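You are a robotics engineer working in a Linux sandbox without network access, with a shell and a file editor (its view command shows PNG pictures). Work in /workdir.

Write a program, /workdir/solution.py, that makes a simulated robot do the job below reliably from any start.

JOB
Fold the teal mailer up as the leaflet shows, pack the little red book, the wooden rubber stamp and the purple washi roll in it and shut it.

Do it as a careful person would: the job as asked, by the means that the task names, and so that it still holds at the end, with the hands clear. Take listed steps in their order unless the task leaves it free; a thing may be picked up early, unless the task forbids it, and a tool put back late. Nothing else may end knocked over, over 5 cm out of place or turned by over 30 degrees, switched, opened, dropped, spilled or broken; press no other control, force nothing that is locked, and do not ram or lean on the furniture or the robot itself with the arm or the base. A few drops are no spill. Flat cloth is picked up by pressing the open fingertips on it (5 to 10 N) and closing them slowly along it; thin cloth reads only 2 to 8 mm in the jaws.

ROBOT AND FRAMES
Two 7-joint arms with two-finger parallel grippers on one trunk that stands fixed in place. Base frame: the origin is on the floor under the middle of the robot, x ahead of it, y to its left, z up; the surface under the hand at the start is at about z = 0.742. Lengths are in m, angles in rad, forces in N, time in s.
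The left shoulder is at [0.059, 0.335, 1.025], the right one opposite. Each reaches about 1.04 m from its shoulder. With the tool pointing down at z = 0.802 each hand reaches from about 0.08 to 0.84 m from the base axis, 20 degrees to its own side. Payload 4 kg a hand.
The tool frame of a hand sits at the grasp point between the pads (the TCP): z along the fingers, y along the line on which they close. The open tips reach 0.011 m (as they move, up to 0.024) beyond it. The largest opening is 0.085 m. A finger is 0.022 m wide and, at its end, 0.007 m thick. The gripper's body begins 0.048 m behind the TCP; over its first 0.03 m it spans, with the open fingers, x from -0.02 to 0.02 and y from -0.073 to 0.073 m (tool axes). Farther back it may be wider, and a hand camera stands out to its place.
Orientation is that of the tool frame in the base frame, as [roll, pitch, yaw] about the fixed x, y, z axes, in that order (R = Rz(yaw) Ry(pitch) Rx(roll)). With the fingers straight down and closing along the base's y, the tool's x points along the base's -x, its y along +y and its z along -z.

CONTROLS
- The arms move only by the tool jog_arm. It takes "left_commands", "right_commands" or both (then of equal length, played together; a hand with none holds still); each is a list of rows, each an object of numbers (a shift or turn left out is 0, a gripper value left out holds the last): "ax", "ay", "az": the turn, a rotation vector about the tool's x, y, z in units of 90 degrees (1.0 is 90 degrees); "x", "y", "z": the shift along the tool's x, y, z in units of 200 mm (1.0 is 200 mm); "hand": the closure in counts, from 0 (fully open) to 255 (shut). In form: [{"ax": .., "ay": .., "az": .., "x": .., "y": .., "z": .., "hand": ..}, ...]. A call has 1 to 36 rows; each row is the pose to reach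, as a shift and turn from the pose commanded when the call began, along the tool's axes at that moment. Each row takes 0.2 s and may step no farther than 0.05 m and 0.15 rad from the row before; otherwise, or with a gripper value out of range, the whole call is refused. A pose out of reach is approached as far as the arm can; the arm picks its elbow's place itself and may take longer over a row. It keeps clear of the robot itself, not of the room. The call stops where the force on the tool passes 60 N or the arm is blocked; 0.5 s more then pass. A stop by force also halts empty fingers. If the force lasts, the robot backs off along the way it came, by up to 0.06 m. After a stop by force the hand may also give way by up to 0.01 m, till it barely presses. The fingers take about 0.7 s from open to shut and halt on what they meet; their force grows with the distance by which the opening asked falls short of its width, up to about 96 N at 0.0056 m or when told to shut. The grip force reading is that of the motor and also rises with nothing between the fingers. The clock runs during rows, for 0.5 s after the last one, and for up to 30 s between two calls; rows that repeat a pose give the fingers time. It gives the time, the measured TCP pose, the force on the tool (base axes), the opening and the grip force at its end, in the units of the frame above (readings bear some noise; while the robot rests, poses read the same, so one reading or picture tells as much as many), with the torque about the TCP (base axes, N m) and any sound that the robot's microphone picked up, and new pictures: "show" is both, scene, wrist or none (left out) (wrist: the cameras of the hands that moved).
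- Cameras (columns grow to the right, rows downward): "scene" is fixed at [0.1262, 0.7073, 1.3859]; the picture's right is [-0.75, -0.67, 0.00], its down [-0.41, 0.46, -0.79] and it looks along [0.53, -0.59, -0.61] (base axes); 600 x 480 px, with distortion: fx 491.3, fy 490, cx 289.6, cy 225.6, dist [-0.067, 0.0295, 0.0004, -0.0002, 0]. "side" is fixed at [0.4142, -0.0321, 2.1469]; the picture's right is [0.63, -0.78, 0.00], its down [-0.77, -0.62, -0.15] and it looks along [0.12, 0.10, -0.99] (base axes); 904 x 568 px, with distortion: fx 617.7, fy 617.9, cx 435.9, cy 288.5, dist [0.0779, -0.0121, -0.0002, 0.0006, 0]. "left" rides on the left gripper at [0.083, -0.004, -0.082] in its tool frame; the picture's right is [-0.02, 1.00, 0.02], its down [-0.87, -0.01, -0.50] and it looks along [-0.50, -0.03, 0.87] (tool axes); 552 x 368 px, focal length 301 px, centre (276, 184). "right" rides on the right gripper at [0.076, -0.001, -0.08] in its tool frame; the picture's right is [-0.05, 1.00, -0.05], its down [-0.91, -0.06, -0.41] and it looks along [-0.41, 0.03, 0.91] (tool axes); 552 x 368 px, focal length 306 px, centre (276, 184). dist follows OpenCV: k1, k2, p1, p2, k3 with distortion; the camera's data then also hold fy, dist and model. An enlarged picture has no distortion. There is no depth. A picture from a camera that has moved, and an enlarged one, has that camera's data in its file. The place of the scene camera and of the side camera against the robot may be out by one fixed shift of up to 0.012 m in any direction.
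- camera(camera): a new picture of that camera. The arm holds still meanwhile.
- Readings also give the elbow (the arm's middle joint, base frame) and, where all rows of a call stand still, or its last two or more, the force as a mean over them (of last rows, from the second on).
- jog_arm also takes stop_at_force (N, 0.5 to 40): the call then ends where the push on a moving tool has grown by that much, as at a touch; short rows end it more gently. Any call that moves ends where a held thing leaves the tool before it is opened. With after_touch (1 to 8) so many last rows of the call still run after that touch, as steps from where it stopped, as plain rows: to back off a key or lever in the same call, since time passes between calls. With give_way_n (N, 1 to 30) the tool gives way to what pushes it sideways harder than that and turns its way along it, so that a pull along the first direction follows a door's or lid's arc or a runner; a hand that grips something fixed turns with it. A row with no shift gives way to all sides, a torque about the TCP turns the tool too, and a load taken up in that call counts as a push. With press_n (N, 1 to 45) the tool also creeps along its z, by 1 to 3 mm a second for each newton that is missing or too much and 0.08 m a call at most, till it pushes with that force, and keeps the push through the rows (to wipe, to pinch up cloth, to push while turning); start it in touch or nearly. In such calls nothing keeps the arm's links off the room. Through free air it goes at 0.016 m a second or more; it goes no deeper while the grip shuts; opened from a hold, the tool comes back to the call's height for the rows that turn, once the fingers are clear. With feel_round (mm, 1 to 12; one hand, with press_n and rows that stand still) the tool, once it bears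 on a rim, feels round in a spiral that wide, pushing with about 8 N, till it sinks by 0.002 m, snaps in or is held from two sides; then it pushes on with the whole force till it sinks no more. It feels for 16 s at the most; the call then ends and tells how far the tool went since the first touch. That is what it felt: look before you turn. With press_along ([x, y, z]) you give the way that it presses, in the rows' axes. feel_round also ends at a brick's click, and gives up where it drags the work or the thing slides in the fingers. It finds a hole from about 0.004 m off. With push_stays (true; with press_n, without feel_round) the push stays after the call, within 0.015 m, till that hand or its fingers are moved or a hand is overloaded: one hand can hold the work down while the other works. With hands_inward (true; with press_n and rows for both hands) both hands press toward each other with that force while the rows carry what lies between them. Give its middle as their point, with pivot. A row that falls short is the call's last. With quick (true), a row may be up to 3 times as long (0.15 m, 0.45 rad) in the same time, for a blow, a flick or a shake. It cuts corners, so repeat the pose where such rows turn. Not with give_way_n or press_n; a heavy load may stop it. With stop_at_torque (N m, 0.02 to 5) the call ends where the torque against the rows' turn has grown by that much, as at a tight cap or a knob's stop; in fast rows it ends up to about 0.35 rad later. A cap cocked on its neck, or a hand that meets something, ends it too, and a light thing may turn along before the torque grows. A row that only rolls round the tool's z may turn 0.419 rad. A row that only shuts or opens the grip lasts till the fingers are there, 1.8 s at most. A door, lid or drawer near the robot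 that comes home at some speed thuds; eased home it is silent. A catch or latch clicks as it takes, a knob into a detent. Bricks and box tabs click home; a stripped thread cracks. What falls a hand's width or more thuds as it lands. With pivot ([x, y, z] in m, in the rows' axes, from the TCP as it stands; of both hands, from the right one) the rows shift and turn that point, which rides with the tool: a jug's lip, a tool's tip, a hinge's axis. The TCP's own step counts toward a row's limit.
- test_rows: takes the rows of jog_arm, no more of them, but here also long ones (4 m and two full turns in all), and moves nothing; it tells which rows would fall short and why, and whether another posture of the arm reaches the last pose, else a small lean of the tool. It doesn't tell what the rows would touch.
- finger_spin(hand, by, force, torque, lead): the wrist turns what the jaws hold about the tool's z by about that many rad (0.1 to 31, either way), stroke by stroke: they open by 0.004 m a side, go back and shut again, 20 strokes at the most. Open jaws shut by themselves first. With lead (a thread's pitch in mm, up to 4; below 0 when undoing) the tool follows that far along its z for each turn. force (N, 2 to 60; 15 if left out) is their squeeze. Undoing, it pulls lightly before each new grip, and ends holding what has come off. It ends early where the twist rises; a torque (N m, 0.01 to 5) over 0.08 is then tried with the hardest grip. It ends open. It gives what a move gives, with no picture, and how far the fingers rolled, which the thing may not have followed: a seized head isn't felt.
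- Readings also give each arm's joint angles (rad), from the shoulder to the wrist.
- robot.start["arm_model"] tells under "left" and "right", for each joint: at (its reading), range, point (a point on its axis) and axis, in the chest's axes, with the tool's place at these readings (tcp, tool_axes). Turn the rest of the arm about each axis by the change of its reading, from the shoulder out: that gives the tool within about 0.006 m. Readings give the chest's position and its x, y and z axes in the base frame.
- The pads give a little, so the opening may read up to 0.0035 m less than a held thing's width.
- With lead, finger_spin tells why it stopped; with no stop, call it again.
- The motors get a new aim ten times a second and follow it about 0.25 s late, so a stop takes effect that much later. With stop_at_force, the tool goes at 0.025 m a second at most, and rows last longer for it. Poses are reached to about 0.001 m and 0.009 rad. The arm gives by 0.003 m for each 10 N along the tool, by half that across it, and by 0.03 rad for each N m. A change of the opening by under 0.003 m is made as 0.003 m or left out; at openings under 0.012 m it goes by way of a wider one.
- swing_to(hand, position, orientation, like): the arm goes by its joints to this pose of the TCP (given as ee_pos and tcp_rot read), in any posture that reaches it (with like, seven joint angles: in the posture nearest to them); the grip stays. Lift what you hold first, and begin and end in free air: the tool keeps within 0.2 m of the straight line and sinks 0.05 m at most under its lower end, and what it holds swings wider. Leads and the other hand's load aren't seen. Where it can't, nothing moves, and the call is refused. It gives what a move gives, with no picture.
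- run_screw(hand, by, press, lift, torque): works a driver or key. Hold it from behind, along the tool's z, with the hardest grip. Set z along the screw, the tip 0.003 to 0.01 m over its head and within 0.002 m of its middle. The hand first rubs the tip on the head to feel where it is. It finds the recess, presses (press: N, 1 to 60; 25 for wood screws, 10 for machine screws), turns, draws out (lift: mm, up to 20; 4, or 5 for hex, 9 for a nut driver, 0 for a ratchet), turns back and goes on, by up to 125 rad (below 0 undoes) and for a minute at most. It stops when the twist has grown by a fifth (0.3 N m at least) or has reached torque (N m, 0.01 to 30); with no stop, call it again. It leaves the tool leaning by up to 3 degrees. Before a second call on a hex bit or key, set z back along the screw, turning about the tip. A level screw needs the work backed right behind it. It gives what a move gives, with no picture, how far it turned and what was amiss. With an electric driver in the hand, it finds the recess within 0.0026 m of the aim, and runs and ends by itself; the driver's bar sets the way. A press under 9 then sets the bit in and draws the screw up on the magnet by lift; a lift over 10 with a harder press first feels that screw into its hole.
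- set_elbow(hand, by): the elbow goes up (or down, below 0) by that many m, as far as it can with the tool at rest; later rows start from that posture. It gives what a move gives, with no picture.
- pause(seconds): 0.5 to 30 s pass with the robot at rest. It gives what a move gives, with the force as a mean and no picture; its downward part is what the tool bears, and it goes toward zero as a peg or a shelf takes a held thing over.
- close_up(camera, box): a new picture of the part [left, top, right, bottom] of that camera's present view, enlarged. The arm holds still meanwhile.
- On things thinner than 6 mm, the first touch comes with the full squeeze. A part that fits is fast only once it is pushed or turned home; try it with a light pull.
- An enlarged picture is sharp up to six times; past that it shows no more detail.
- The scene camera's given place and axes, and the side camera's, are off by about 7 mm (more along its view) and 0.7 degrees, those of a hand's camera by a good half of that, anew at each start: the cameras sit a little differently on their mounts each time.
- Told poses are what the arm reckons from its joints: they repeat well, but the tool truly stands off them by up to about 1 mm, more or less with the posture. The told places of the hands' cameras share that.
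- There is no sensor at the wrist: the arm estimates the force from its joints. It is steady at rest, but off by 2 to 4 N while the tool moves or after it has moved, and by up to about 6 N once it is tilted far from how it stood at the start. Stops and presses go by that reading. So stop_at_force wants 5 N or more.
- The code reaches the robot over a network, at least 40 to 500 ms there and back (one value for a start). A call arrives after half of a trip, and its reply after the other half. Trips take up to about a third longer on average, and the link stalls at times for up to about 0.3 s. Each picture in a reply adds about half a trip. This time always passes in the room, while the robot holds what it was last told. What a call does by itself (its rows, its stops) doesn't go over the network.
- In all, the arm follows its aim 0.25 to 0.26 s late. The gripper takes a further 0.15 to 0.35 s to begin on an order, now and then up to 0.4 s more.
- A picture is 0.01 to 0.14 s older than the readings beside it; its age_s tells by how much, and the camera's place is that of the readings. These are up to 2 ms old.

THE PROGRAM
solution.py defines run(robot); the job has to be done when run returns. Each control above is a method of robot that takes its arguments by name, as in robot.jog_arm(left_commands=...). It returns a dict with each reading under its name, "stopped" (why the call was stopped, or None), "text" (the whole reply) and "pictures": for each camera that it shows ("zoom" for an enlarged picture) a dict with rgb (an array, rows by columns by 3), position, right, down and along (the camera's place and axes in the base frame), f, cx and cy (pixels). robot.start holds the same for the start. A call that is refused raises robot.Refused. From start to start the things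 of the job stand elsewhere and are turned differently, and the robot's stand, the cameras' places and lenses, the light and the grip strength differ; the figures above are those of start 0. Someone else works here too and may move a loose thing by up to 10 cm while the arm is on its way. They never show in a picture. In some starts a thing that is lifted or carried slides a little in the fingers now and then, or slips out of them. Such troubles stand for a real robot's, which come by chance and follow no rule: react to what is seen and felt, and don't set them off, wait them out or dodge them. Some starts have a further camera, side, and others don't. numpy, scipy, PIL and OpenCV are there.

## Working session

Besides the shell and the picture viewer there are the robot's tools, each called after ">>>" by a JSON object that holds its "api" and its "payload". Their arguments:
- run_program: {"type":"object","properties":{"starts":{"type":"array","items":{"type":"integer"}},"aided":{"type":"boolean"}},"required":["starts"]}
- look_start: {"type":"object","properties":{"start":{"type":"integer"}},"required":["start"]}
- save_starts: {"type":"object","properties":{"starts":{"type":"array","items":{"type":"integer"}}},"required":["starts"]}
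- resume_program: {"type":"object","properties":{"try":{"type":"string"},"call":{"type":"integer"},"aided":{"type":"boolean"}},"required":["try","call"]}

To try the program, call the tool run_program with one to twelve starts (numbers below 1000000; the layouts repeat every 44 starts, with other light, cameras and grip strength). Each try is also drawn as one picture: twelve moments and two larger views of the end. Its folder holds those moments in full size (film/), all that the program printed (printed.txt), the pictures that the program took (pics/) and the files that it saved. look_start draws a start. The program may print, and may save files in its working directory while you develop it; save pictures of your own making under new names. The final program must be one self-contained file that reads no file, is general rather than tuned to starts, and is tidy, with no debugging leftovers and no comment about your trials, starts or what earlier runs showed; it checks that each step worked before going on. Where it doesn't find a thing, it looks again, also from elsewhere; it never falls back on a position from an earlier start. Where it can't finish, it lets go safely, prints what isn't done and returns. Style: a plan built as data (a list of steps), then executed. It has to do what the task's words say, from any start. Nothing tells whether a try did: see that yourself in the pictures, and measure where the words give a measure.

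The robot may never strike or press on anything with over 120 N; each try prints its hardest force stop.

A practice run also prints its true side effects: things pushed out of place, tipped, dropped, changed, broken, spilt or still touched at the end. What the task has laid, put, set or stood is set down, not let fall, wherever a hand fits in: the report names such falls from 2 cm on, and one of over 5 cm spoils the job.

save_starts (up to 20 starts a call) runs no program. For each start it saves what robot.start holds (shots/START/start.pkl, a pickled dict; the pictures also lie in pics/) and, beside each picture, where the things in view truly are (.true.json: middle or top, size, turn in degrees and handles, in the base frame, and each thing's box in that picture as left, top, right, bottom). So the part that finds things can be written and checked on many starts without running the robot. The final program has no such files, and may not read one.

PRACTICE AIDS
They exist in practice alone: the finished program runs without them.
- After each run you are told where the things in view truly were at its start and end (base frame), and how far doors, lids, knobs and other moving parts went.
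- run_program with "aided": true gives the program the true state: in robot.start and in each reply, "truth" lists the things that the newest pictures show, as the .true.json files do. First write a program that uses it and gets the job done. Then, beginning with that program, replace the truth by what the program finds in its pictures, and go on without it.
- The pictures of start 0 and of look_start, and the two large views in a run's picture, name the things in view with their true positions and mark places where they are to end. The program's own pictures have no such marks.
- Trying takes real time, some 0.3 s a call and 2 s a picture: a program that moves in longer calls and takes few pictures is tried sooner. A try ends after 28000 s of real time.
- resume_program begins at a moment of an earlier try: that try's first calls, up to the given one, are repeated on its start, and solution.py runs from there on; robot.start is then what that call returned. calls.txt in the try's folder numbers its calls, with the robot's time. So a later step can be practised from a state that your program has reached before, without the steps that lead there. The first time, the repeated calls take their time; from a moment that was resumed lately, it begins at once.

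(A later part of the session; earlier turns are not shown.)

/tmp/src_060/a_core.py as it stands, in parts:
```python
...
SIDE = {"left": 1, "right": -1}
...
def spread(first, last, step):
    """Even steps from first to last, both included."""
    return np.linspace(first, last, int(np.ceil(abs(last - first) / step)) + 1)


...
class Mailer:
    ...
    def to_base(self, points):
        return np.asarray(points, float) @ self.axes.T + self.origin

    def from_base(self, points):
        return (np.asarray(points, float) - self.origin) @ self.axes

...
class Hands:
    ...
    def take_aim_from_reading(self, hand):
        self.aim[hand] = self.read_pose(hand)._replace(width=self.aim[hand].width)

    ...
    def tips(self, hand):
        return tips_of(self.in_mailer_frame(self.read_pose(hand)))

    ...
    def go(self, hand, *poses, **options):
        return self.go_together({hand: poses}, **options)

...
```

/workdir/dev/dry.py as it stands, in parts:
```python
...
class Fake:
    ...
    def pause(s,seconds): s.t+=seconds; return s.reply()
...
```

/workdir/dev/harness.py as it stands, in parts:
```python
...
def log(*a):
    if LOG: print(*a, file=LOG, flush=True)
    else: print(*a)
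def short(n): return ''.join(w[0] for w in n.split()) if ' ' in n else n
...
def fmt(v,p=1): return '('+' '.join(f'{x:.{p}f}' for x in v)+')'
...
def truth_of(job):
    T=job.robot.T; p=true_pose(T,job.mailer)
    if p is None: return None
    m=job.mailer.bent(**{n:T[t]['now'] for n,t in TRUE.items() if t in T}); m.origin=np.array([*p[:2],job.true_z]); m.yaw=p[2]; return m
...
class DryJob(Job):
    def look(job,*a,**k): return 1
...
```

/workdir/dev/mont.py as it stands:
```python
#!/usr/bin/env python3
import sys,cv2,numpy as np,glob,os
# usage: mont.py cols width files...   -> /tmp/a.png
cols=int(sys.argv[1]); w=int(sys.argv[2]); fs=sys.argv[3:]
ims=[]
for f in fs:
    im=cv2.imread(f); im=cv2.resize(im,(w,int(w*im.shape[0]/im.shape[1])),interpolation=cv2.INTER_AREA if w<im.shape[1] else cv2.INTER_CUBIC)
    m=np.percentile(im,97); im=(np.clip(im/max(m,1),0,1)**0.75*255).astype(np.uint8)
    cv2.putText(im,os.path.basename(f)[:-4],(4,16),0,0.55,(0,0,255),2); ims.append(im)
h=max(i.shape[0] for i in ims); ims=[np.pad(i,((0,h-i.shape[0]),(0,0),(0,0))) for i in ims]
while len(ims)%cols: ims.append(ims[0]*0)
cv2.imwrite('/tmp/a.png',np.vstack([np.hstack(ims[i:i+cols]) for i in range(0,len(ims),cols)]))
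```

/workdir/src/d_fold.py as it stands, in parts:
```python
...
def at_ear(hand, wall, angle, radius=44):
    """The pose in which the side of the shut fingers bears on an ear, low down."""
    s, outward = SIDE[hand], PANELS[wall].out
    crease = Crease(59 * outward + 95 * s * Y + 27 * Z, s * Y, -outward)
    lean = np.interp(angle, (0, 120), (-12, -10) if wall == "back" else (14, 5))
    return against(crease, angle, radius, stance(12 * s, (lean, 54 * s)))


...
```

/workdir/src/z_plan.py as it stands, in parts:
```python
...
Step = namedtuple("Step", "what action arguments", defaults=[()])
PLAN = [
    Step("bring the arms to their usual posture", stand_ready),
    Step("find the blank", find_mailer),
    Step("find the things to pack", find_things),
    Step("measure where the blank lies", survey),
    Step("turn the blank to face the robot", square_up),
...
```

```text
truly, parts that move: teal mailer back wall turns from 90 (shut) to 0 (open) degrees: -0 at the start, -0 to 163.2 on the way, 90.8 at the end; teal mailer lid turns from 90 (shut) to 0 (open) degrees: -0 at the start, -26.5 to 91.5 on the way, 91.5 at the end; teal mailer left back ear turns from 90 (shut) to 0 (open) degrees: 0 at the start, -78.8 to 166.7 on the way, 89.5 at the end; teal mailer right back ear turns from 90 (shut) to 0 (open) degrees: 0 at the start, -78.8 to 163.5 on the way, 89.5 at the end; teal mailer left lid wing turns from 90 (shut) to 0 (open) degrees: 0 at the start, 0 to 159.2 on the way, 93 at the end; teal mailer left outer wall turns from 90 (shut) to 0 (open) degrees: -0 at the start, -0 to 90.4 on the way, 89.6 at the end; teal mailer right lid wing turns from 90 (shut) to 0 (open) degrees: 0 at the start, 0 to 160.3 on the way, 93.2 at the end; teal mailer right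 outer wall turns from 90 (shut) to 0 (open) degrees: -0 at the start, -0 to 90.3 on the way, 89.6 at the end
The mailer is folded, packed and shut.

start 2011: the program ran to its end; ended at 740 s after 389 calls; force stops 0; side effects: none; picture: runs/070_start2011/film.png
truly, at the start (base frame, m): teal mailer middle [0.409, 0.224, 0.746], turned -84.0 degrees; little red book middle [0.599, -0.098, 0.759], turned 100.0 degrees; teal mailer inside top [0.413, 0.225, 0.747], turned -84.0 degrees; wooden rubber stamp middle [0.537, -0.132, 0.759], turned 103.0 degrees; purple washi roll middle [0.455, -0.096, 0.759], turned -22.0 degrees; order board middle [0.532, -0.109, 0.752], turned -86.0 degrees; teal mailer back wall middle [0.504, 0.234, 0.746], turned to -0.0 degrees (shut 90.0, open 0.0); teal mailer lid middle [0.597, 0.244, 0.746], turned to -0.0 degrees (shut 90.0, open 0.0); teal mailer left back ear middle [0.49, 0.355, 0.746], turned to 0.0 degrees (shut 90.0, open 0.0); teal mailer left lid wing middle [0.585, 0.358, 0.746], turned to 0.0 degrees (shut 90.0, open 0.0); teal mailer tuck flap middle [0.687, 0.254, 0.746], turned to -0.0 degrees (shut 90.0, open 0.0); teal mailer right lid wing middle [0.609, 0.13, 0.746], turned to 0.0 degrees (shut 90.0, open 0.0); teal mailer right back ear middle [0.515, 0.113, 0.746], turned to 0.0 degrees (shut 90.0, open 0.0); teal mailer left outer wall middle [0.395, 0.359, 0.746], turned to -0.0 degrees (shut 90.0, open 0.0); teal mailer right inner wall middle [0.431, 0.011, 0.746], turned to 0.0 degrees (shut 90.0, open 0.0); teal mailer left wall top middle [0.391, 0.398, 0.746], turned to 0.0 degrees (shut 90.0, open 0.0)
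truly, at the end (base frame, m): teal mailer middle [0.496, 0.204, 0.746], turned -89.0 degrees; little red book middle [0.499, 0.252, 0.755], turned -1.0 degrees; teal mailer inside top [0.5, 0.204, 0.747], turned -89.0 degrees; wooden rubber stamp middle [0.472, 0.177, 0.756], turned 91.0 degrees; purple washi roll middle [0.526, 0.175, 0.755], turned 10.0 degrees; teal mailer left wall top middle [0.494, 0.299, 0.819], turned to 87.3 degrees (shut 90.0, open 0.0); teal mailer right wall top middle [0.498, 0.109, 0.819], turned to 87.1 degrees (shut 90.0, open 0.0); teal mailer left lid wing middle [0.496, 0.289, 0.789], turned to 94.3 degrees (shut 90.0, open 0.0); teal mailer lid middle [0.497, 0.204, 0.816], turned to 91.5 degrees (shut 90.0, open 0.0); teal mailer left front ear middle [0.461, 0.299, 0.781], turned to 89.5 degrees (shut 90.0, open 0.0); teal mailer right back ear middle [0.53, 0.11, 0.781], turned to 89.5 degrees (shut 90.0, open 0.0); teal mailer left inner wall middle [0.494, 0.296, 0.783], turned to 92.1 degrees (shut 90.0, open 0.0); teal mailer left outer wall middle [0.494, 0.303, 0.783], turned to 89.6 degrees (shut 90.0, open 0.0); teal mailer right outer wall middle [0.498, 0.106, 0.783], turned to 89.6 degrees (shut 90.0, open 0.0); teal mailer right lid wing middle [0.5, 0.118, 0.789], turned to 92.6 degrees (shut 90.0, open 0.0); teal mailer left back ear middle [0.526, 0.3, 0.781], turned to 89.5 degrees (shut 90.0, open 0.0)
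truly, parts that move: teal mailer back wall turns from 90 (shut) to 0 (open) degrees: -0 at the start, -0 to 163.1 on the way, 90.8 at the end; teal mailer lid turns from 90 (shut) to 0 (open) degrees: -0 at the start, -26.3 to 91.5 on the way, 91.5 at the end; teal mailer left back ear turns from 90 (shut) to 0 (open) degrees: 0 at the start, -78.8 to 167.9 on the way, 89.5 at the end; teal mailer left lid wing turns from 90 (shut) to 0 (open) degrees: 0 at the start, -0.5 to 161.1 on the way, 94.3 at the end; teal mailer tuck flap turns from 90 (shut) to 0 (open) degrees: -0 at the start, -0.1 to 120 on the way, 88.2 at the end; teal mailer right lid wing turns from 90 (shut) to 0 (open) degrees: 0 at the start, 0 to 158.1 on the way, 92.6 at the end; teal mailer right back ear turns from 90 (shut) to 0 (open) degrees: 0 at the start, -78.8 to 165.7 on the way, 89.5 at the end; teal mailer left outer wall turns from 90 (shut) to 0 (open) degrees: -0 at the start, -0 to 90.4 on the way, 89.6 at the end
The mailer is folded, packed and shut.
```

```bash
cd /workdir; tail -22 runs/070_start2007/calls.txt | cut -c1-420; ls runs/070_start2007 runs/070_start2007/film; ls runs/070_start2007/pics | tail; cat dev/probe.py | head -50
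```

```text
105 194.2 s camera
106 194.3 s camera
107 195.6 s jog_arm
108 197.8 s jog_arm
109 197.9 s close_up
110 198.1 s camera
111 198.2 s camera
112 202.9 s jog_arm
113 203.0 s close_up
114 203.1 s camera
115 203.2 s camera
116 207.4 s jog_arm
117 207.5 s close_up
118 207.6 s camera
119 207.7 s camera
120 216.4 s jog_arm
121 218.6 s jog_arm
122 220.0 s jog_arm
123 225.4 s jog_arm
124 227.7 s jog_arm
125 229.1 s jog_arm
126 234.5 s jog_arm
runs/070_start2007:
calls.txt
film
film.png
pics
printed.txt
solution.py

runs/070_start2007/film:
00_0s.png
01_23s.png
02_38s.png
03_58s.png
04_73s.png
05_93s.png
06_106s.png
07_129s.png
08_154s.png
09_183s.png
10_207s.png
11_235s.png
138_left.json
138_left.png
139_right.json
139_right.png
142_zoom.json
142_zoom.png
143_left.json
143_left.png
144_right.json
144_right.png
import glob,base64,sys
s='\n'.join(open(f).read().rstrip('\n')+'\n' for f in sorted(glob.glob('src/*.py')))
raw=open(sys.argv[1],'rb').read(); mode=sys.argv[2]
extra='''
def sync(job):
    hands=job.hands
    hands.reading = job.robot.pause(seconds=0.5)
    for h in SIDE: hands.take_aim_from_reading(h)
    log('grip',hands.width('left'),hands.reading['left_gripper_force'])
def probe(job):
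    sync(job)
    hands, mailer, hand, name = job.hands, job.mailer, "right", "right wing"
    give = np.interp(hands.reading[job.holder + "_gripper_force"], (15, 40), (14, 0))
    travel_round(job, **{hand: moved(at_wing(mailer, hand, -20), 70 * SIDE[hand] * Y)}); job.look()
    A=[*spread(-20,100,8),*spread(105,160,5)]
    for i in range(0,len(A),2):
        hands.go(hand,*[at_wing(mailer,hand,a,give) for a in A[i:i+2]],step=20)
        job.robot.camera(camera='scene'); job.robot.camera(camera='right')
        t=truth_of(job); T=job.robot.T
        r=hands.asked(hand).rotation; pad=hands.tips(hand)-r[:,1]*np.sign(r[0,1])*hands.width(hand)/2
        c=t.crease(name,(188,0)); rel=t.from_base(mailer.to_base(pad))-c.point
        log('  A',A[i+1],fmt([*mailer.from_base(np.array(T['teal mailer']['centre'])*1000),t.yaw-mailer.yaw]),T['teal mailer']['tilt'],{k:round(t.bend[k]) for k in('lid','flap',name)},'pad out/up',fmt([rel@c.out,rel@c.up],0),hands.width('left'))
def plain(job): sync(job); job.mailer.bend['right wing']=93; log('STANDS',job.stands('right wing',84,120)); fold_wing(job,'right')
PLAN[26]=Step('probe',%s)
'''%('probe' if mode=='probe' else 'plain')
if mode=='miss': s=s.replace('(15, 40), (14, 0))\n    for _','(15, 40), (22, 8))\n    for _')
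open('solution.py','w').write(s+f'\nDEV_STATE={base64.b64encode(raw).decode()!r}\nDEV_FIRST=26\nDEV_LAST={26 if mode=="probe" else 99}\nDEV_SIDE=True\n'+open('dev/harness.py').read()+extra)
```

View /workdir/runs/070_start2007/film.png

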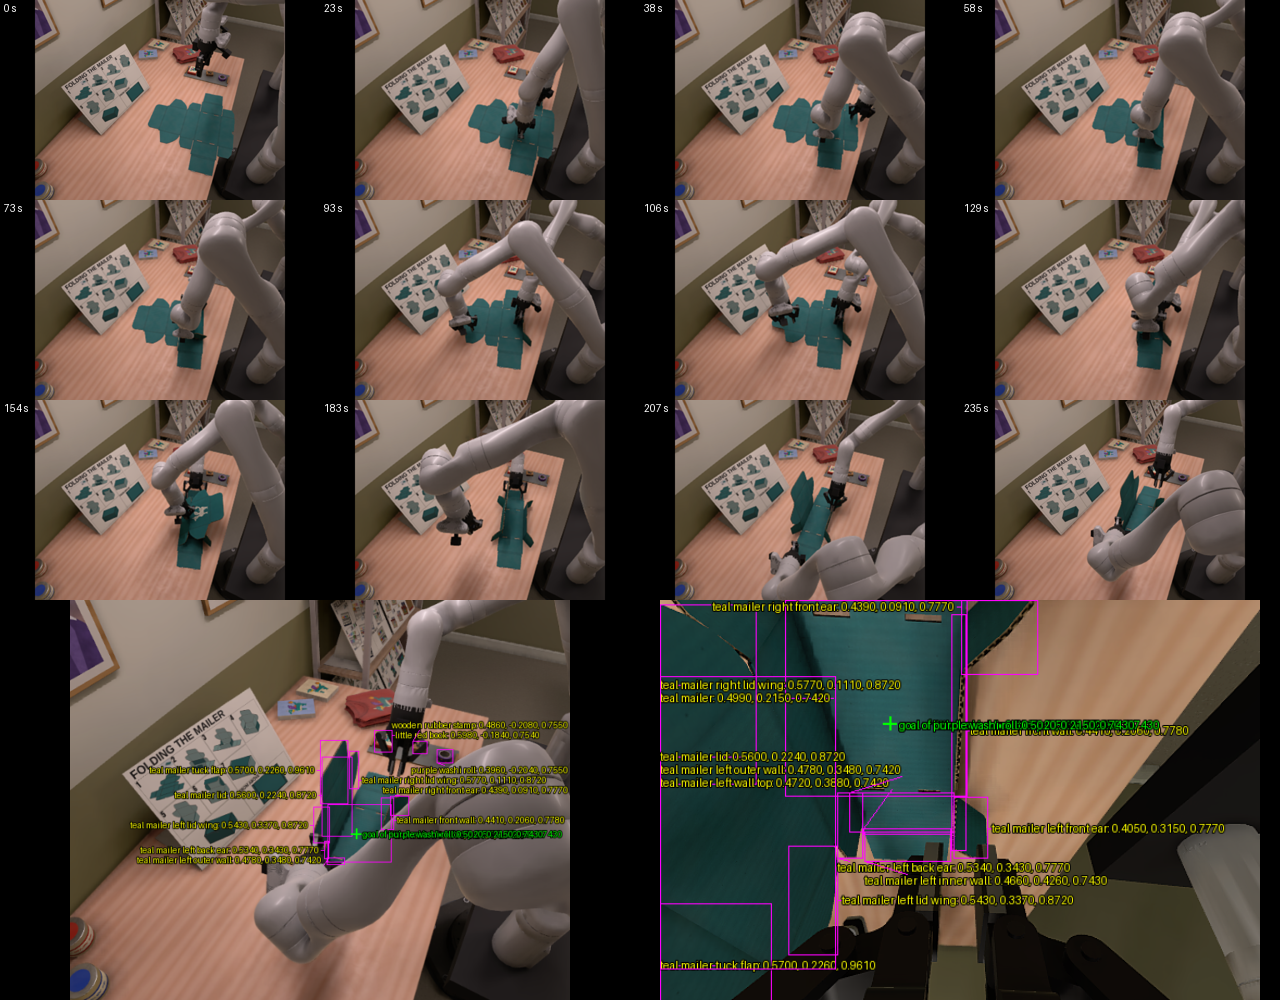

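```bash
cd /workdir && cat runs/070_start2007/pics/000_scene.json | head -c 600; echo; cat > solution.py <<'EOF'
def run(robot):
    print(robot.start["text"])
    for c in ("scene", "side"):
        try:
            robot.camera(camera=c)
        except robot.Refused as e:
            print(e)
EOF
```

```text
{"position": [0.2579, 0.7699, 1.5326], "right": [-0.8721, -0.4893, 0.0], "down": [-0.3654, 0.6512, -0.6652], "along": [0.3255, -0.5801, -0.7467], "f": 431.6, "cx": 316.9, "cy": 249.0, "fy": 433.1, "dist": [-0.0924, 0.0274, -0.0003, -0.0018, 0], "model": "radial", "age_s": 0.06}
```

>>> {"api": "resume_program", "payload": {"try": "070_start2007", "call": 120, "aided": true}}

```text
start 2007: the program ran to its end; ended at 217 s after 2 calls; force stops 0; side effects: mailer front is still touched; mailer left back ear is still touched; mailer left dust is still touched; picture: runs/071_start2007/film.png
truly, at the start (base frame, m): teal mailer middle [0.339, 0.202, 0.742], turned -77.0 degrees; little red book middle [0.598, -0.184, 0.754], turned -82.0 degrees; teal mailer inside top [0.343, 0.203, 0.743], turned -77.0 degrees; wooden rubber stamp middle [0.486, -0.208, 0.755], turned -157.0 degrees; purple washi roll middle [0.396, -0.204, 0.755], turned -24.0 degrees; order board middle [0.498, -0.189, 0.747], turned -82.0 degrees; teal mailer right back ear middle [0.457, 0.104, 0.742], turned to 0.0 degrees (shut 90.0, open 0.0); teal mailer back wall middle [0.432, 0.223, 0.742], turned to -0.0 degrees (shut 90.0, open 0.0); teal mailer right inner wall middle [0.386, -0.007, 0.742], turned to 0.0 degrees (shut 90.0, open 0.0); teal mailer right outer wall middle [0.368, 0.07, 0.742], turned to -0.0 degrees (shut 90.0, open 0.0); teal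 mailer right lid wing middle [0.548, 0.132, 0.742], turned to 0.0 degrees (shut 90.0, open 0.0); teal mailer lid middle [0.523, 0.244, 0.742], turned to -0.0 degrees (shut 90.0, open 0.0); teal mailer right wall top middle [0.377, 0.031, 0.742], turned to 0.0 degrees (shut 90.0, open 0.0); folded red t-shirt middle [0.717, -0.351, 0.77]; folded red t-shirt middle [0.716, -0.343, 0.75]; teal mailer right front ear middle [0.274, 0.063, 0.742], turned to -0.0 degrees (shut 90.0, open 0.0)
truly, at the end (base frame, m): teal mailer middle [0.499, 0.211, 0.742], turned -82.0 degrees; little red book middle [0.598, -0.184, 0.754], turned -82.0 degrees; teal mailer inside top [0.503, 0.212, 0.743], turned -82.0 degrees; wooden rubber stamp middle [0.486, -0.208, 0.755], turned -157.0 degrees; purple washi roll middle [0.396, -0.204, 0.755], turned -24.0 degrees; teal mailer left back ear middle [0.529, 0.335, 0.776], turned to 26.8 degrees (shut 90.0, open 0.0); teal mailer front wall middle [0.442, 0.203, 0.778], turned to 91.3 degrees (shut 90.0, open 0.0); teal mailer left outer wall middle [0.481, 0.345, 0.742], turned to 0.0 degrees (shut 90.0, open 0.0); teal mailer right front ear middle [0.438, 0.088, 0.777], turned to -44.6 degrees (shut 90.0, open 0.0); teal mailer left wall top middle [0.476, 0.385, 0.742], turned to 0.9 degrees (shut 90.0, open 0.0); teal mailer left lid wing middle [0.546, 0.333, 0.872], turned to 0.4 degrees (shut 90.0, open 0.0); teal mailer left inner wall middle [0.471, 0.423, 0.743], turned to 0.1 degrees (shut 90.0, open 0.0); teal mailer right outer wall middle [0.517, 0.077, 0.742], turned to 0.4 degrees (shut 90.0, open 0.0); teal mailer back wall middle [0.556, 0.219, 0.778], turned to 92.3 degrees (shut 90.0, open 0.0); teal mailer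 left front ear middle [0.408, 0.314, 0.777], turned to -44.6 degrees (shut 90.0, open 0.0); teal mailer lid middle [0.562, 0.22, 0.872], turned to -9.5 degrees (shut 90.0, open 0.0)
truly, parts that move: teal mailer right back ear turns from 90 (shut) to 0 (open) degrees: 0 at the start, -78.8 to 0.1 on the way, -44.6 at the end; teal mailer back wall turns from 90 (shut) to 0 (open) degrees: -0 at the start, -0 to 163.3 on the way, 92.3 at the end; teal mailer right inner wall turns from 90 (shut) to 0 (open) degrees: 0 at the start, 0 to 0.5 on the way, 0.5 at the end; teal mailer right outer wall turns from 90 (shut) to 0 (open) degrees: -0 at the start, -0 to 0.4 on the way, 0.4 at the end; teal mailer right lid wing turns from 90 (shut) to 0 (open) degrees: 0 at the start, 0 to 0 on the way, -0 at the end; teal mailer lid turns from 90 (shut) to 0 (open) degrees: -0 at the start, -31.4 to 28.8 on the way, -9.5 at the end; teal mailer right wall top turns from 90 (shut) to 0 (open) degrees: 0 at the start, -0.5 to 0.1 on the way, -0.5 at the end; teal mailer right front ear turns from 90 (shut) to 0 (open) degrees: -0 at the start, -78.9 to -0 on the way, -44.6 at the end
clock: 216.4
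left_ee_pos: [0.5381, 0.3494, 0.7702]
left_tcp_rot: [2.243, -0.016, 0.432]
left_wrist_force: [0.6, 1.5, 0.6]
left_wrist_torque: [-0.01, -0.02, 0.21]
left_gripper_width: 0.0
left_gripper_force: 29.7
left_joint angles: [-0.853, 1.037, -0.428, 1.848, -0.909, 0.681, 1.0]
left_elbow: [0.293, 0.6061, 1.2411]
right_ee_pos: [0.4495, 0.1524, 0.8075]
right_tcp_rot: [3.122, 0.419, -1.438]
right_wrist_force: [-1.6, -5.9, 3.1]
right_wrist_torque: [-0.03, 0.13, -0.25]
right_gripper_width: 0.0032
right_gripper_force: 31.8
right_joint angles: [0.737, 0.846, 0.04, 1.471, -0.627, 0.702, -1.686]
right_elbow: [0.2969, -0.1219, 1.3041]
left joints allow a turn about the tool's z of: [3.84, -4.363]
chest position: [-0.0, -0.0001, 1.0248]
chest axes: [[1.0, 0.0, 0.0001], [0.0, 1.0, 0.0001], [-0.0001, -0.0001, 1.0]]
stops so far: 1
stopped in row 36 (left hand): the arm was blocked; the commanded pose is now the measured one
```

```bash
cd /workdir && ls runs/070_start2007/pics | grep png | tail -12; ls runs/071_start2007/pics; python3 dev/mont.py 3 560 $(ls runs/070_start2007/pics/*.png | tail -9); SIDE=1 dev/b2 11
```

```text
128_zoom.png
129_left.png
130_right.png
133_zoom.png
134_left.png
135_right.png
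137_zoom.png
138_left.png
139_right.png
142_zoom.png
143_left.png
144_right.png
147_scene.json
147_scene.png
148_side.json
148_side.png
```

View /tmp/a.png

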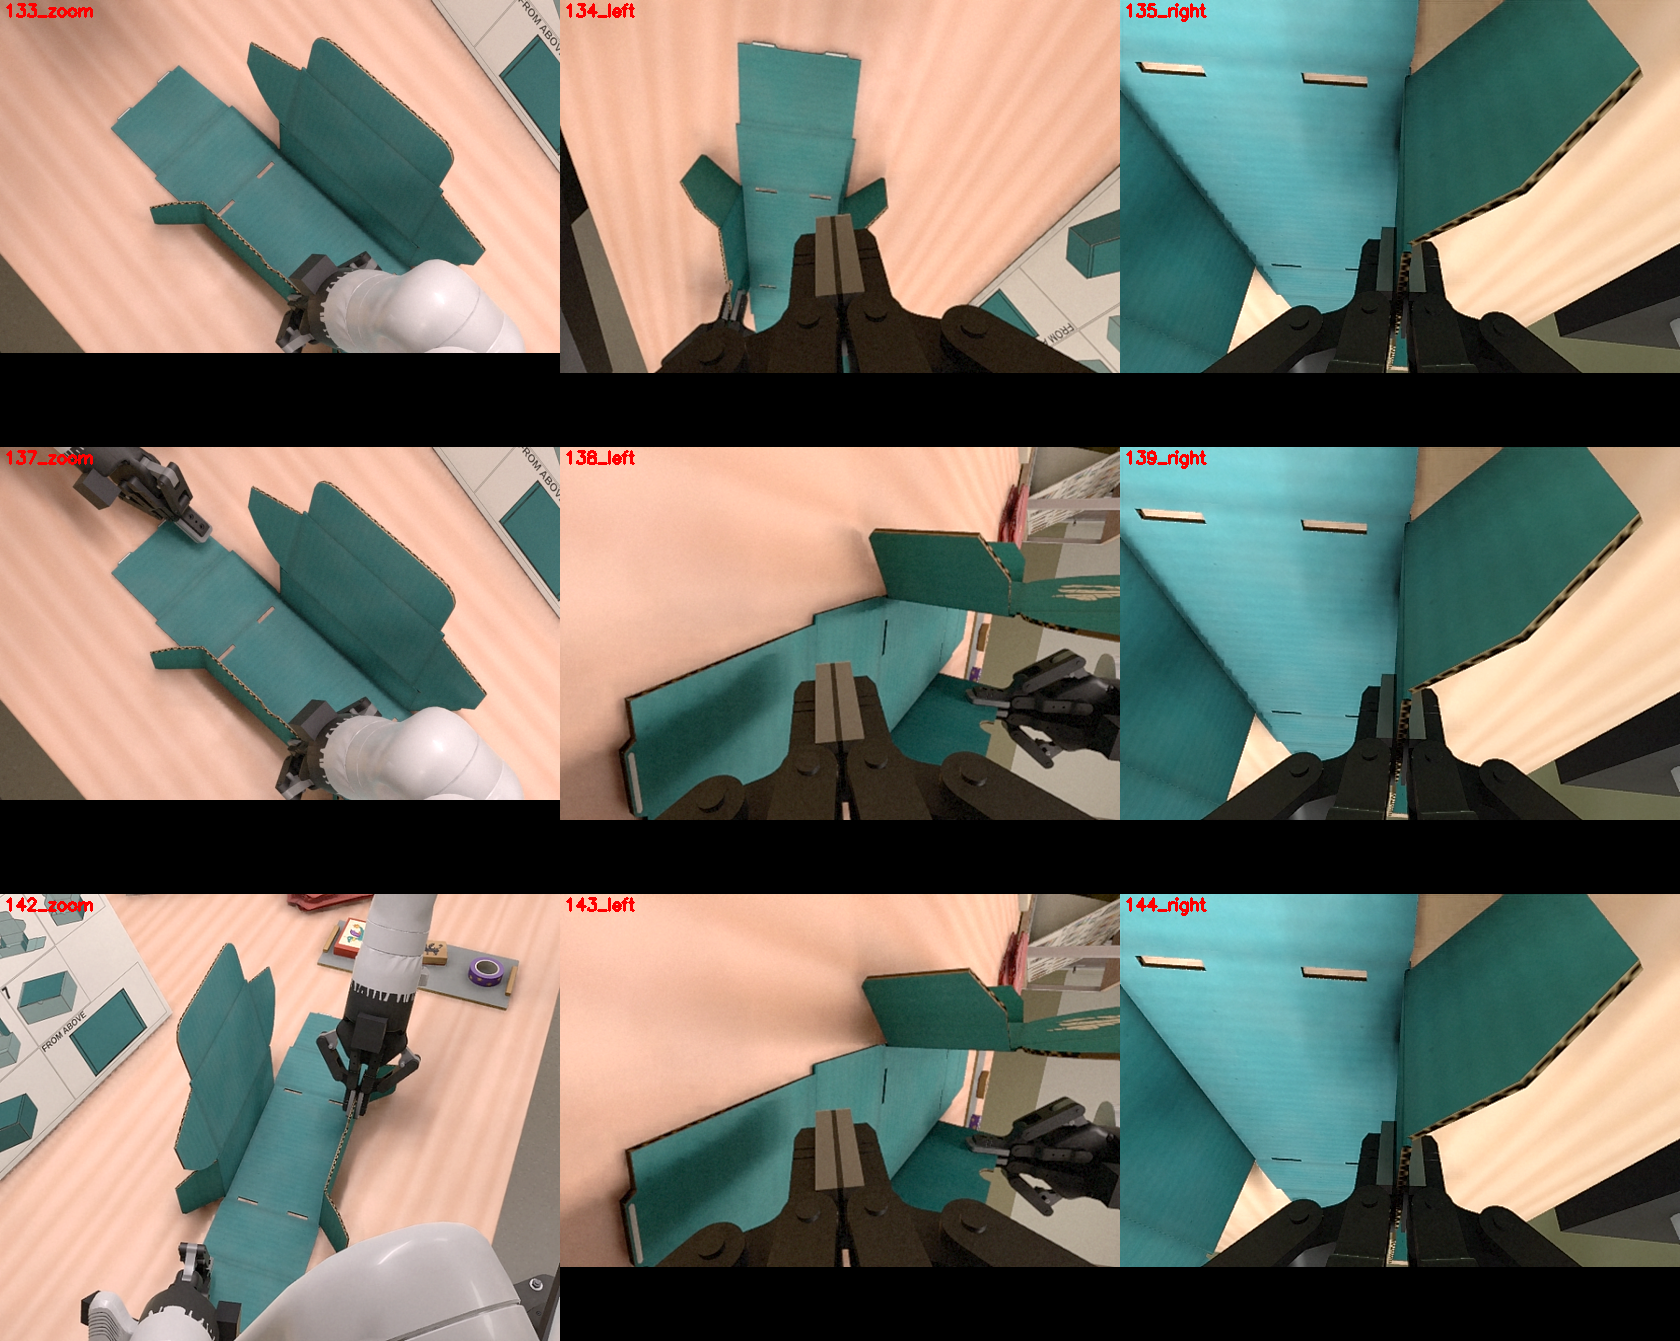

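View /workdir/runs/071_start2007/film.png

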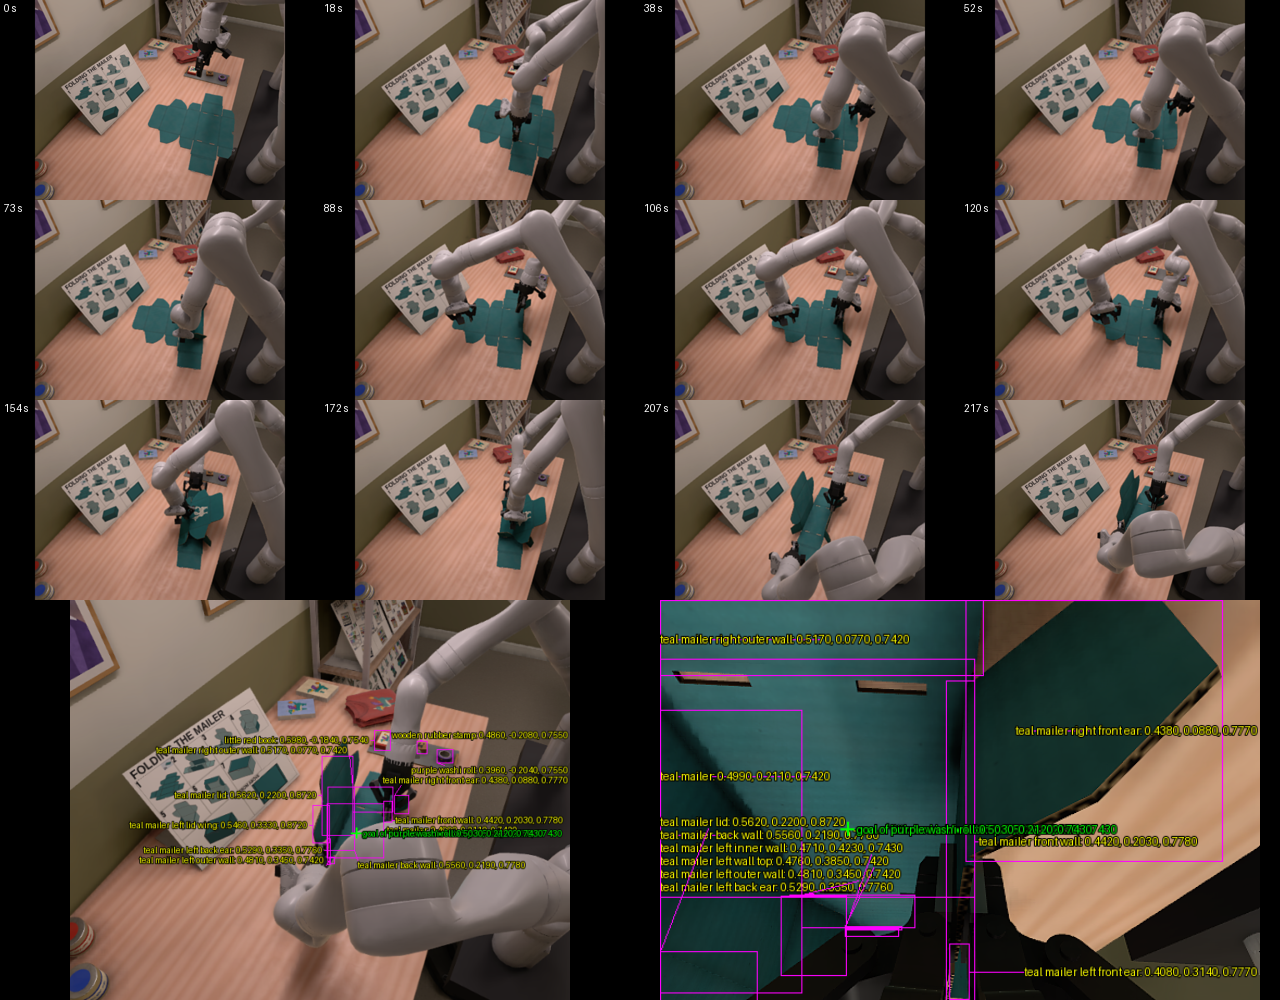

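>>> {"api": "run_program", "payload": {"starts": [2007], "aided": true}}

```text
start 2007: the program ran to its end; ended at 244 s after 130 calls; force stops 0; side effects: mailer front is still touched; picture: runs/072_start2007/film.png
truly, at the start (base frame, m): teal mailer middle [0.339, 0.202, 0.742], turned -77.0 degrees; little red book middle [0.598, -0.184, 0.754], turned -82.0 degrees; teal mailer inside top [0.343, 0.203, 0.743], turned -77.0 degrees; wooden rubber stamp middle [0.486, -0.208, 0.755], turned -157.0 degrees; purple washi roll middle [0.396, -0.204, 0.755], turned -24.0 degrees; order board middle [0.498, -0.189, 0.747], turned -82.0 degrees; teal mailer right back ear middle [0.457, 0.104, 0.742], turned to 0.0 degrees (shut 90.0, open 0.0); teal mailer back wall middle [0.432, 0.223, 0.742], turned to -0.0 degrees (shut 90.0, open 0.0); teal mailer right inner wall middle [0.386, -0.007, 0.742], turned to 0.0 degrees (shut 90.0, open 0.0); teal mailer right outer wall middle [0.368, 0.07, 0.742], turned to -0.0 degrees (shut 90.0, open 0.0); teal mailer right lid wing middle [0.548, 0.132, 0.742], turned to 0.0 degrees (shut 90.0, open 0.0); teal mailer lid middle [0.523, 0.244, 0.742], turned to -0.0 degrees (shut 90.0, open 0.0); teal mailer right wall top middle [0.377, 0.031, 0.742], turned to 0.0 degrees (shut 90.0, open 0.0); folded red t-shirt middle [0.717, -0.351, 0.77]; folded red t-shirt middle [0.716, -0.343, 0.75]; teal mailer right front ear middle [0.274, 0.063, 0.742], turned to -0.0 degrees (shut 90.0, open 0.0)
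truly, at the end (base frame, m): teal mailer middle [0.5, 0.229, 0.742], turned -80.0 degrees; little red book middle [0.598, -0.184, 0.754], turned -82.0 degrees; teal mailer inside top [0.504, 0.229, 0.743], turned -80.0 degrees; wooden rubber stamp middle [0.486, -0.208, 0.755], turned -157.0 degrees; purple washi roll middle [0.396, -0.204, 0.755], turned -24.0 degrees; teal mailer left inner wall middle [0.463, 0.439, 0.743], turned to 0.1 degrees (shut 90.0, open 0.0); teal mailer left wall top middle [0.47, 0.401, 0.742], turned to 0.9 degrees (shut 90.0, open 0.0); teal mailer front wall middle [0.441, 0.218, 0.778], turned to 88.7 degrees (shut 90.0, open 0.0); teal mailer right front ear middle [0.442, 0.103, 0.777], turned to -44.6 degrees (shut 90.0, open 0.0); teal mailer left outer wall middle [0.477, 0.362, 0.742], turned to 0.0 degrees (shut 90.0, open 0.0); teal mailer left front ear middle [0.451, 0.312, 0.778], turned to 99.8 degrees (shut 90.0, open 0.0); teal mailer right outer wall middle [0.523, 0.096, 0.742], turned to 0.1 degrees (shut 90.0, open 0.0); teal mailer left back ear middle [0.521, 0.326, 0.78], turned to 94.9 degrees (shut 90.0, open 0.0); teal mailer back wall middle [0.563, 0.239, 0.778], turned to 83.0 degrees (shut 90.0, open 0.0); teal mailer right wall top middle [0.53, 0.056, 0.742], turned to -0.4 degrees (shut 90.0, open 0.0); teal mailer right back ear middle [0.6, 0.13, 0.774], turned to -43.1 degrees (shut 90.0, open 0.0)
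truly, parts that move: teal mailer right back ear turns from 90 (shut) to 0 (open) degrees: 0 at the start, -78.8 to 0.1 on the way, -43.1 at the end; teal mailer back wall turns from 90 (shut) to 0 (open) degrees: -0 at the start, -0 to 163.2 on the way, 83 at the end; teal mailer right inner wall turns from 90 (shut) to 0 (open) degrees: 0 at the start, 0 to 0.5 on the way, 0.4 at the end; teal mailer right outer wall turns from 90 (shut) to 0 (open) degrees: -0 at the start, -0 to 0.2 on the way, 0.1 at the end; teal mailer right lid wing turns from 90 (shut) to 0 (open) degrees: 0 at the start, 0 to 0 on the way, -0 at the end; teal mailer lid turns from 90 (shut) to 0 (open) degrees: -0 at the start, -31.2 to 31.4 on the way, -6.4 at the end; teal mailer right wall top turns from 90 (shut) to 0 (open) degrees: 0 at the start, -0.4 to 0.1 on the way, -0.4 at the end; teal mailer right front ear turns from 90 (shut) to 0 (open) degrees: -0 at the start, -78.9 to -0 on the way, -44.6 at the end
```

```bash
cd /workdir && dev/s 72 2007 9 11; grep -h "^120 \|^116 \|^112 " runs/070_start2007/calls.txt
```

```text
# 072_start2007
== 9 take hold of the front wall
100 190s hold_front_wall R(-64.2 -41.8 45.3) e(0.4 0.2 0.2) F(-1 -1 -2) w44.8
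101 195s hold_front_wall R(-59.3 -41.4 45.0) e(0.4 0.6 0.1) F(0 -1 -1) w2.9 g32
102 196s hold_front_wall R(-58.1 -40.7 45.0) e(1.5 1.2 4.1) F(-1 -1 4) w2.9 g32
105 LOOK(2 0 0) 0.92 front=87 lbe=-50
== 10 draw the mailer out
106 197s slide_mailer R(-60.7 -42.4 44.8) e(0.6 0.1 -0.1) F(0 -1 -3) w2.9 g32
107 200s slide_mailer R(-59.6 -42.1 45.1) e(1.7 0.4 4.2) F(-1 0 3) w2.9 g32
110 LOOK(0 0 -0) 0.74 back=102[93]
== 11 fold the left ears in
111 205s go_freely L(44.9 194.9 27.3) e(-0.5 0.1 0.3) F(0 -1 -2) w0.0
114 LOOK(1 0 0) 0.67 back=97[92] lbe=-50[-45] rfe=-48[-45]
115 209s fold_ears L(44.1 195.4 27.0) e(-1.2 0.5 -0.1) F(0 -1 0) w0.0
118 LOOK(-1 0 -0) 0.94 back=85 lid=-8[-11] lbe=-47
119 218s fold_ear L(41.9 56.5 27.4) e(-1.0 0.5 0.4) F(-1 -3 0) w0.0
120 223s fold_ear L(42.0 56.8 27.4) e(-0.9 0.8 0.4) F(-1 -2 1) w0.0
121 226s fold_ear L(24.7 179.9 27.6) e(-0.6 0.3 0.7) F(0 -2 -2) w0.0
124 LOOK(0 -1 0) 0.93 lbe=97 rbe=-43[-46]
125 235s fold_ear L(-35.3 61.6 27.3) e(-1.1 0.1 0.3) F(3 0 -2) w0.0
126 240s fold_ear L(-43.5 56.4 27.6) e(-0.8 0.4 0.6) F(3 -3 -1) w0.0
127 244s fold_ear L(-26.7 179.6 27.5) e(-0.5 -0.4 0.4) F(1 -1 -1) w0.0
130 LOOK(0 -0 0) 0.96 lfe=99
112 202.9 s jog_arm
116 207.4 s jog_arm
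120 216.4 s jog_arm
```

```bash
cd /workdir && cat > dev/probe2.py <<'EOF'
import glob,base64,sys
s='\n'.join(open(f).read().rstrip('\n')+'\n' for f in sorted(glob.glob('src/*.py')))
raw=open(sys.argv[1],'rb').read(); mode=sys.argv[2]
extra='''
def sync(job):
    hands=job.hands
    hands.reading = job.robot.pause(seconds=0.5)
    for h in SIDE: hands.take_aim_from_reading(h)
    hands.aim['left']=hands.aim['left']._replace(width=0)
    log(hands.reading['text'])
def show(job,tag):
    hands, mailer = job.hands, job.mailer
    job.robot.camera(camera='side'); job.robot.camera(camera='left')
    t=truth_of(job); T=job.robot.T
    log('  ',tag,fmt([*t.origin[:2],t.yaw]),T['teal mailer']['tilt'],{short(k):round(t.bend[k]) for k in('front','back','lid','left wing','left back ear')},'tips',fmt(t.from_base(mailer.to_base(hands.tips('left'))),0),'J',fmt(hands.reading['left_joint angles'],2))
def probe(job):
    sync(job); show(job,'start')
    hands=job.hands
    job.look('back','lid',slid=10); job.look()
    way = [(0, 85), (-34, 88), (-50, 68), (-40, 50), *[(a, np.interp(a, (-30, 120), (47, 40))) for a in spread(-30, 176, 8)]]
    n=%s
    for i in range(0,len(way),n):
        hands.go('left',*[at_ear('left','back',*p) for p in way[i:i+n]],step=20)
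        show(job,f'{way[i:i+n][-1][0]:.0f}')
PLAN[11]=Step('probe',probe)
'''%mode
open('solution.py','w').write(s+f'\nDEV_STATE={base64.b64encode(raw).decode()!r}\nDEV_FIRST=11\nDEV_LAST=11\nDEV_SIDE=True\n'+open('dev/harness.py').read()+extra)
EOF
python3 dev/probe2.py runs/072_start2007/state_11.pkl 2 && python3 -m py_compile solution.py
```

```text
(no output)
```

>>> {"api": "resume_program", "payload": {"try": "070_start2007", "call": 119, "aided": true}}

```text
start 2007: the program ran to its end; ended at 234 s after 57 calls; force stops 0; side effects: mailer front is still touched; mailer left back ear is still touched; picture: runs/073_start2007/film.png
truly, at the start (base frame, m): teal mailer middle [0.339, 0.202, 0.742], turned -77.0 degrees; little red book middle [0.598, -0.184, 0.754], turned -82.0 degrees; teal mailer inside top [0.343, 0.203, 0.743], turned -77.0 degrees; wooden rubber stamp middle [0.486, -0.208, 0.755], turned -157.0 degrees; purple washi roll middle [0.396, -0.204, 0.755], turned -24.0 degrees; order board middle [0.498, -0.189, 0.747], turned -82.0 degrees; teal mailer right back ear middle [0.457, 0.104, 0.742], turned to 0.0 degrees (shut 90.0, open 0.0); teal mailer back wall middle [0.432, 0.223, 0.742], turned to -0.0 degrees (shut 90.0, open 0.0); teal mailer right inner wall middle [0.386, -0.007, 0.742], turned to 0.0 degrees (shut 90.0, open 0.0); teal mailer right outer wall middle [0.368, 0.07, 0.742], turned to -0.0 degrees (shut 90.0, open 0.0); teal mailer right lid wing middle [0.548, 0.132, 0.742], turned to 0.0 degrees (shut 90.0, open 0.0); teal mailer lid middle [0.523, 0.244, 0.742], turned to -0.0 degrees (shut 90.0, open 0.0); teal mailer right wall top middle [0.377, 0.031, 0.742], turned to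 0.0 degrees (shut 90.0, open 0.0); folded red t-shirt middle [0.717, -0.351, 0.77]; folded red t-shirt middle [0.716, -0.343, 0.75]; teal mailer right front ear middle [0.274, 0.063, 0.742], turned to -0.0 degrees (shut 90.0, open 0.0)
truly, at the end (base frame, m): teal mailer middle [0.504, 0.228, 0.742], turned -81.0 degrees; little red book middle [0.598, -0.184, 0.754], turned -82.0 degrees; teal mailer inside top [0.508, 0.229, 0.743], turned -81.0 degrees; wooden rubber stamp middle [0.486, -0.208, 0.755], turned -157.0 degrees; purple washi roll middle [0.396, -0.204, 0.755], turned -24.0 degrees; teal mailer left back ear middle [0.548, 0.306, 0.778], turned to 163.6 degrees (shut 90.0, open 0.0); teal mailer front wall middle [0.445, 0.218, 0.778], turned to 88.5 degrees (shut 90.0, open 0.0); teal mailer right front ear middle [0.445, 0.103, 0.776], turned to -44.6 degrees (shut 90.0, open 0.0); teal mailer left outer wall middle [0.482, 0.361, 0.742], turned to 0.0 degrees (shut 90.0, open 0.0); teal mailer back wall middle [0.567, 0.239, 0.778], turned to 81.5 degrees (shut 90.0, open 0.0); teal mailer left lid wing middle [0.571, 0.355, 0.869], turned to -0.0 degrees (shut 90.0, open 0.0); teal mailer left wall top middle [0.475, 0.401, 0.742], turned to 0.6 degrees (shut 90.0, open 0.0); teal mailer left front ear middle [0.408, 0.328, 0.776], turned to -44.5 degrees (shut 90.0, open 0.0); teal mailer right outer wall middle [0.526, 0.095, 0.742], turned to 0.1 degrees (shut 90.0, open 0.0); teal mailer lid middle [0.59, 0.242, 0.869], turned to -9.1 degrees (shut 90.0, open 0.0); teal mailer left inner wall middle [0.469, 0.439, 0.742], turned to 0.1 degrees (shut 90.0, open 0.0)
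truly, parts that move: teal mailer right back ear turns from 90 (shut) to 0 (open) degrees: 0 at the start, -78.8 to 0.1 on the way, -44.6 at the end; teal mailer back wall turns from 90 (shut) to 0 (open) degrees: -0 at the start, -0 to 163.3 on the way, 81.5 at the end; teal mailer right inner wall turns from 90 (shut) to 0 (open) degrees: 0 at the start, 0 to 0.5 on the way, 0.5 at the end; teal mailer right outer wall turns from 90 (shut) to 0 (open) degrees: -0 at the start, -0 to 0.3 on the way, 0.1 at the end; teal mailer right lid wing turns from 90 (shut) to 0 (open) degrees: 0 at the start, 0 to 0 on the way, -0 at the end; teal mailer lid turns from 90 (shut) to 0 (open) degrees: -0 at the start, -31.4 to 28.8 on the way, -9.1 at the end; teal mailer right wall top turns from 90 (shut) to 0 (open) degrees: 0 at the start, -0.5 to 0.1 on the way, -0.5 at the end; teal mailer right front ear turns from 90 (shut) to 0 (open) degrees: -0 at the start, -78.9 to -0 on the way, -44.6 at the end
```

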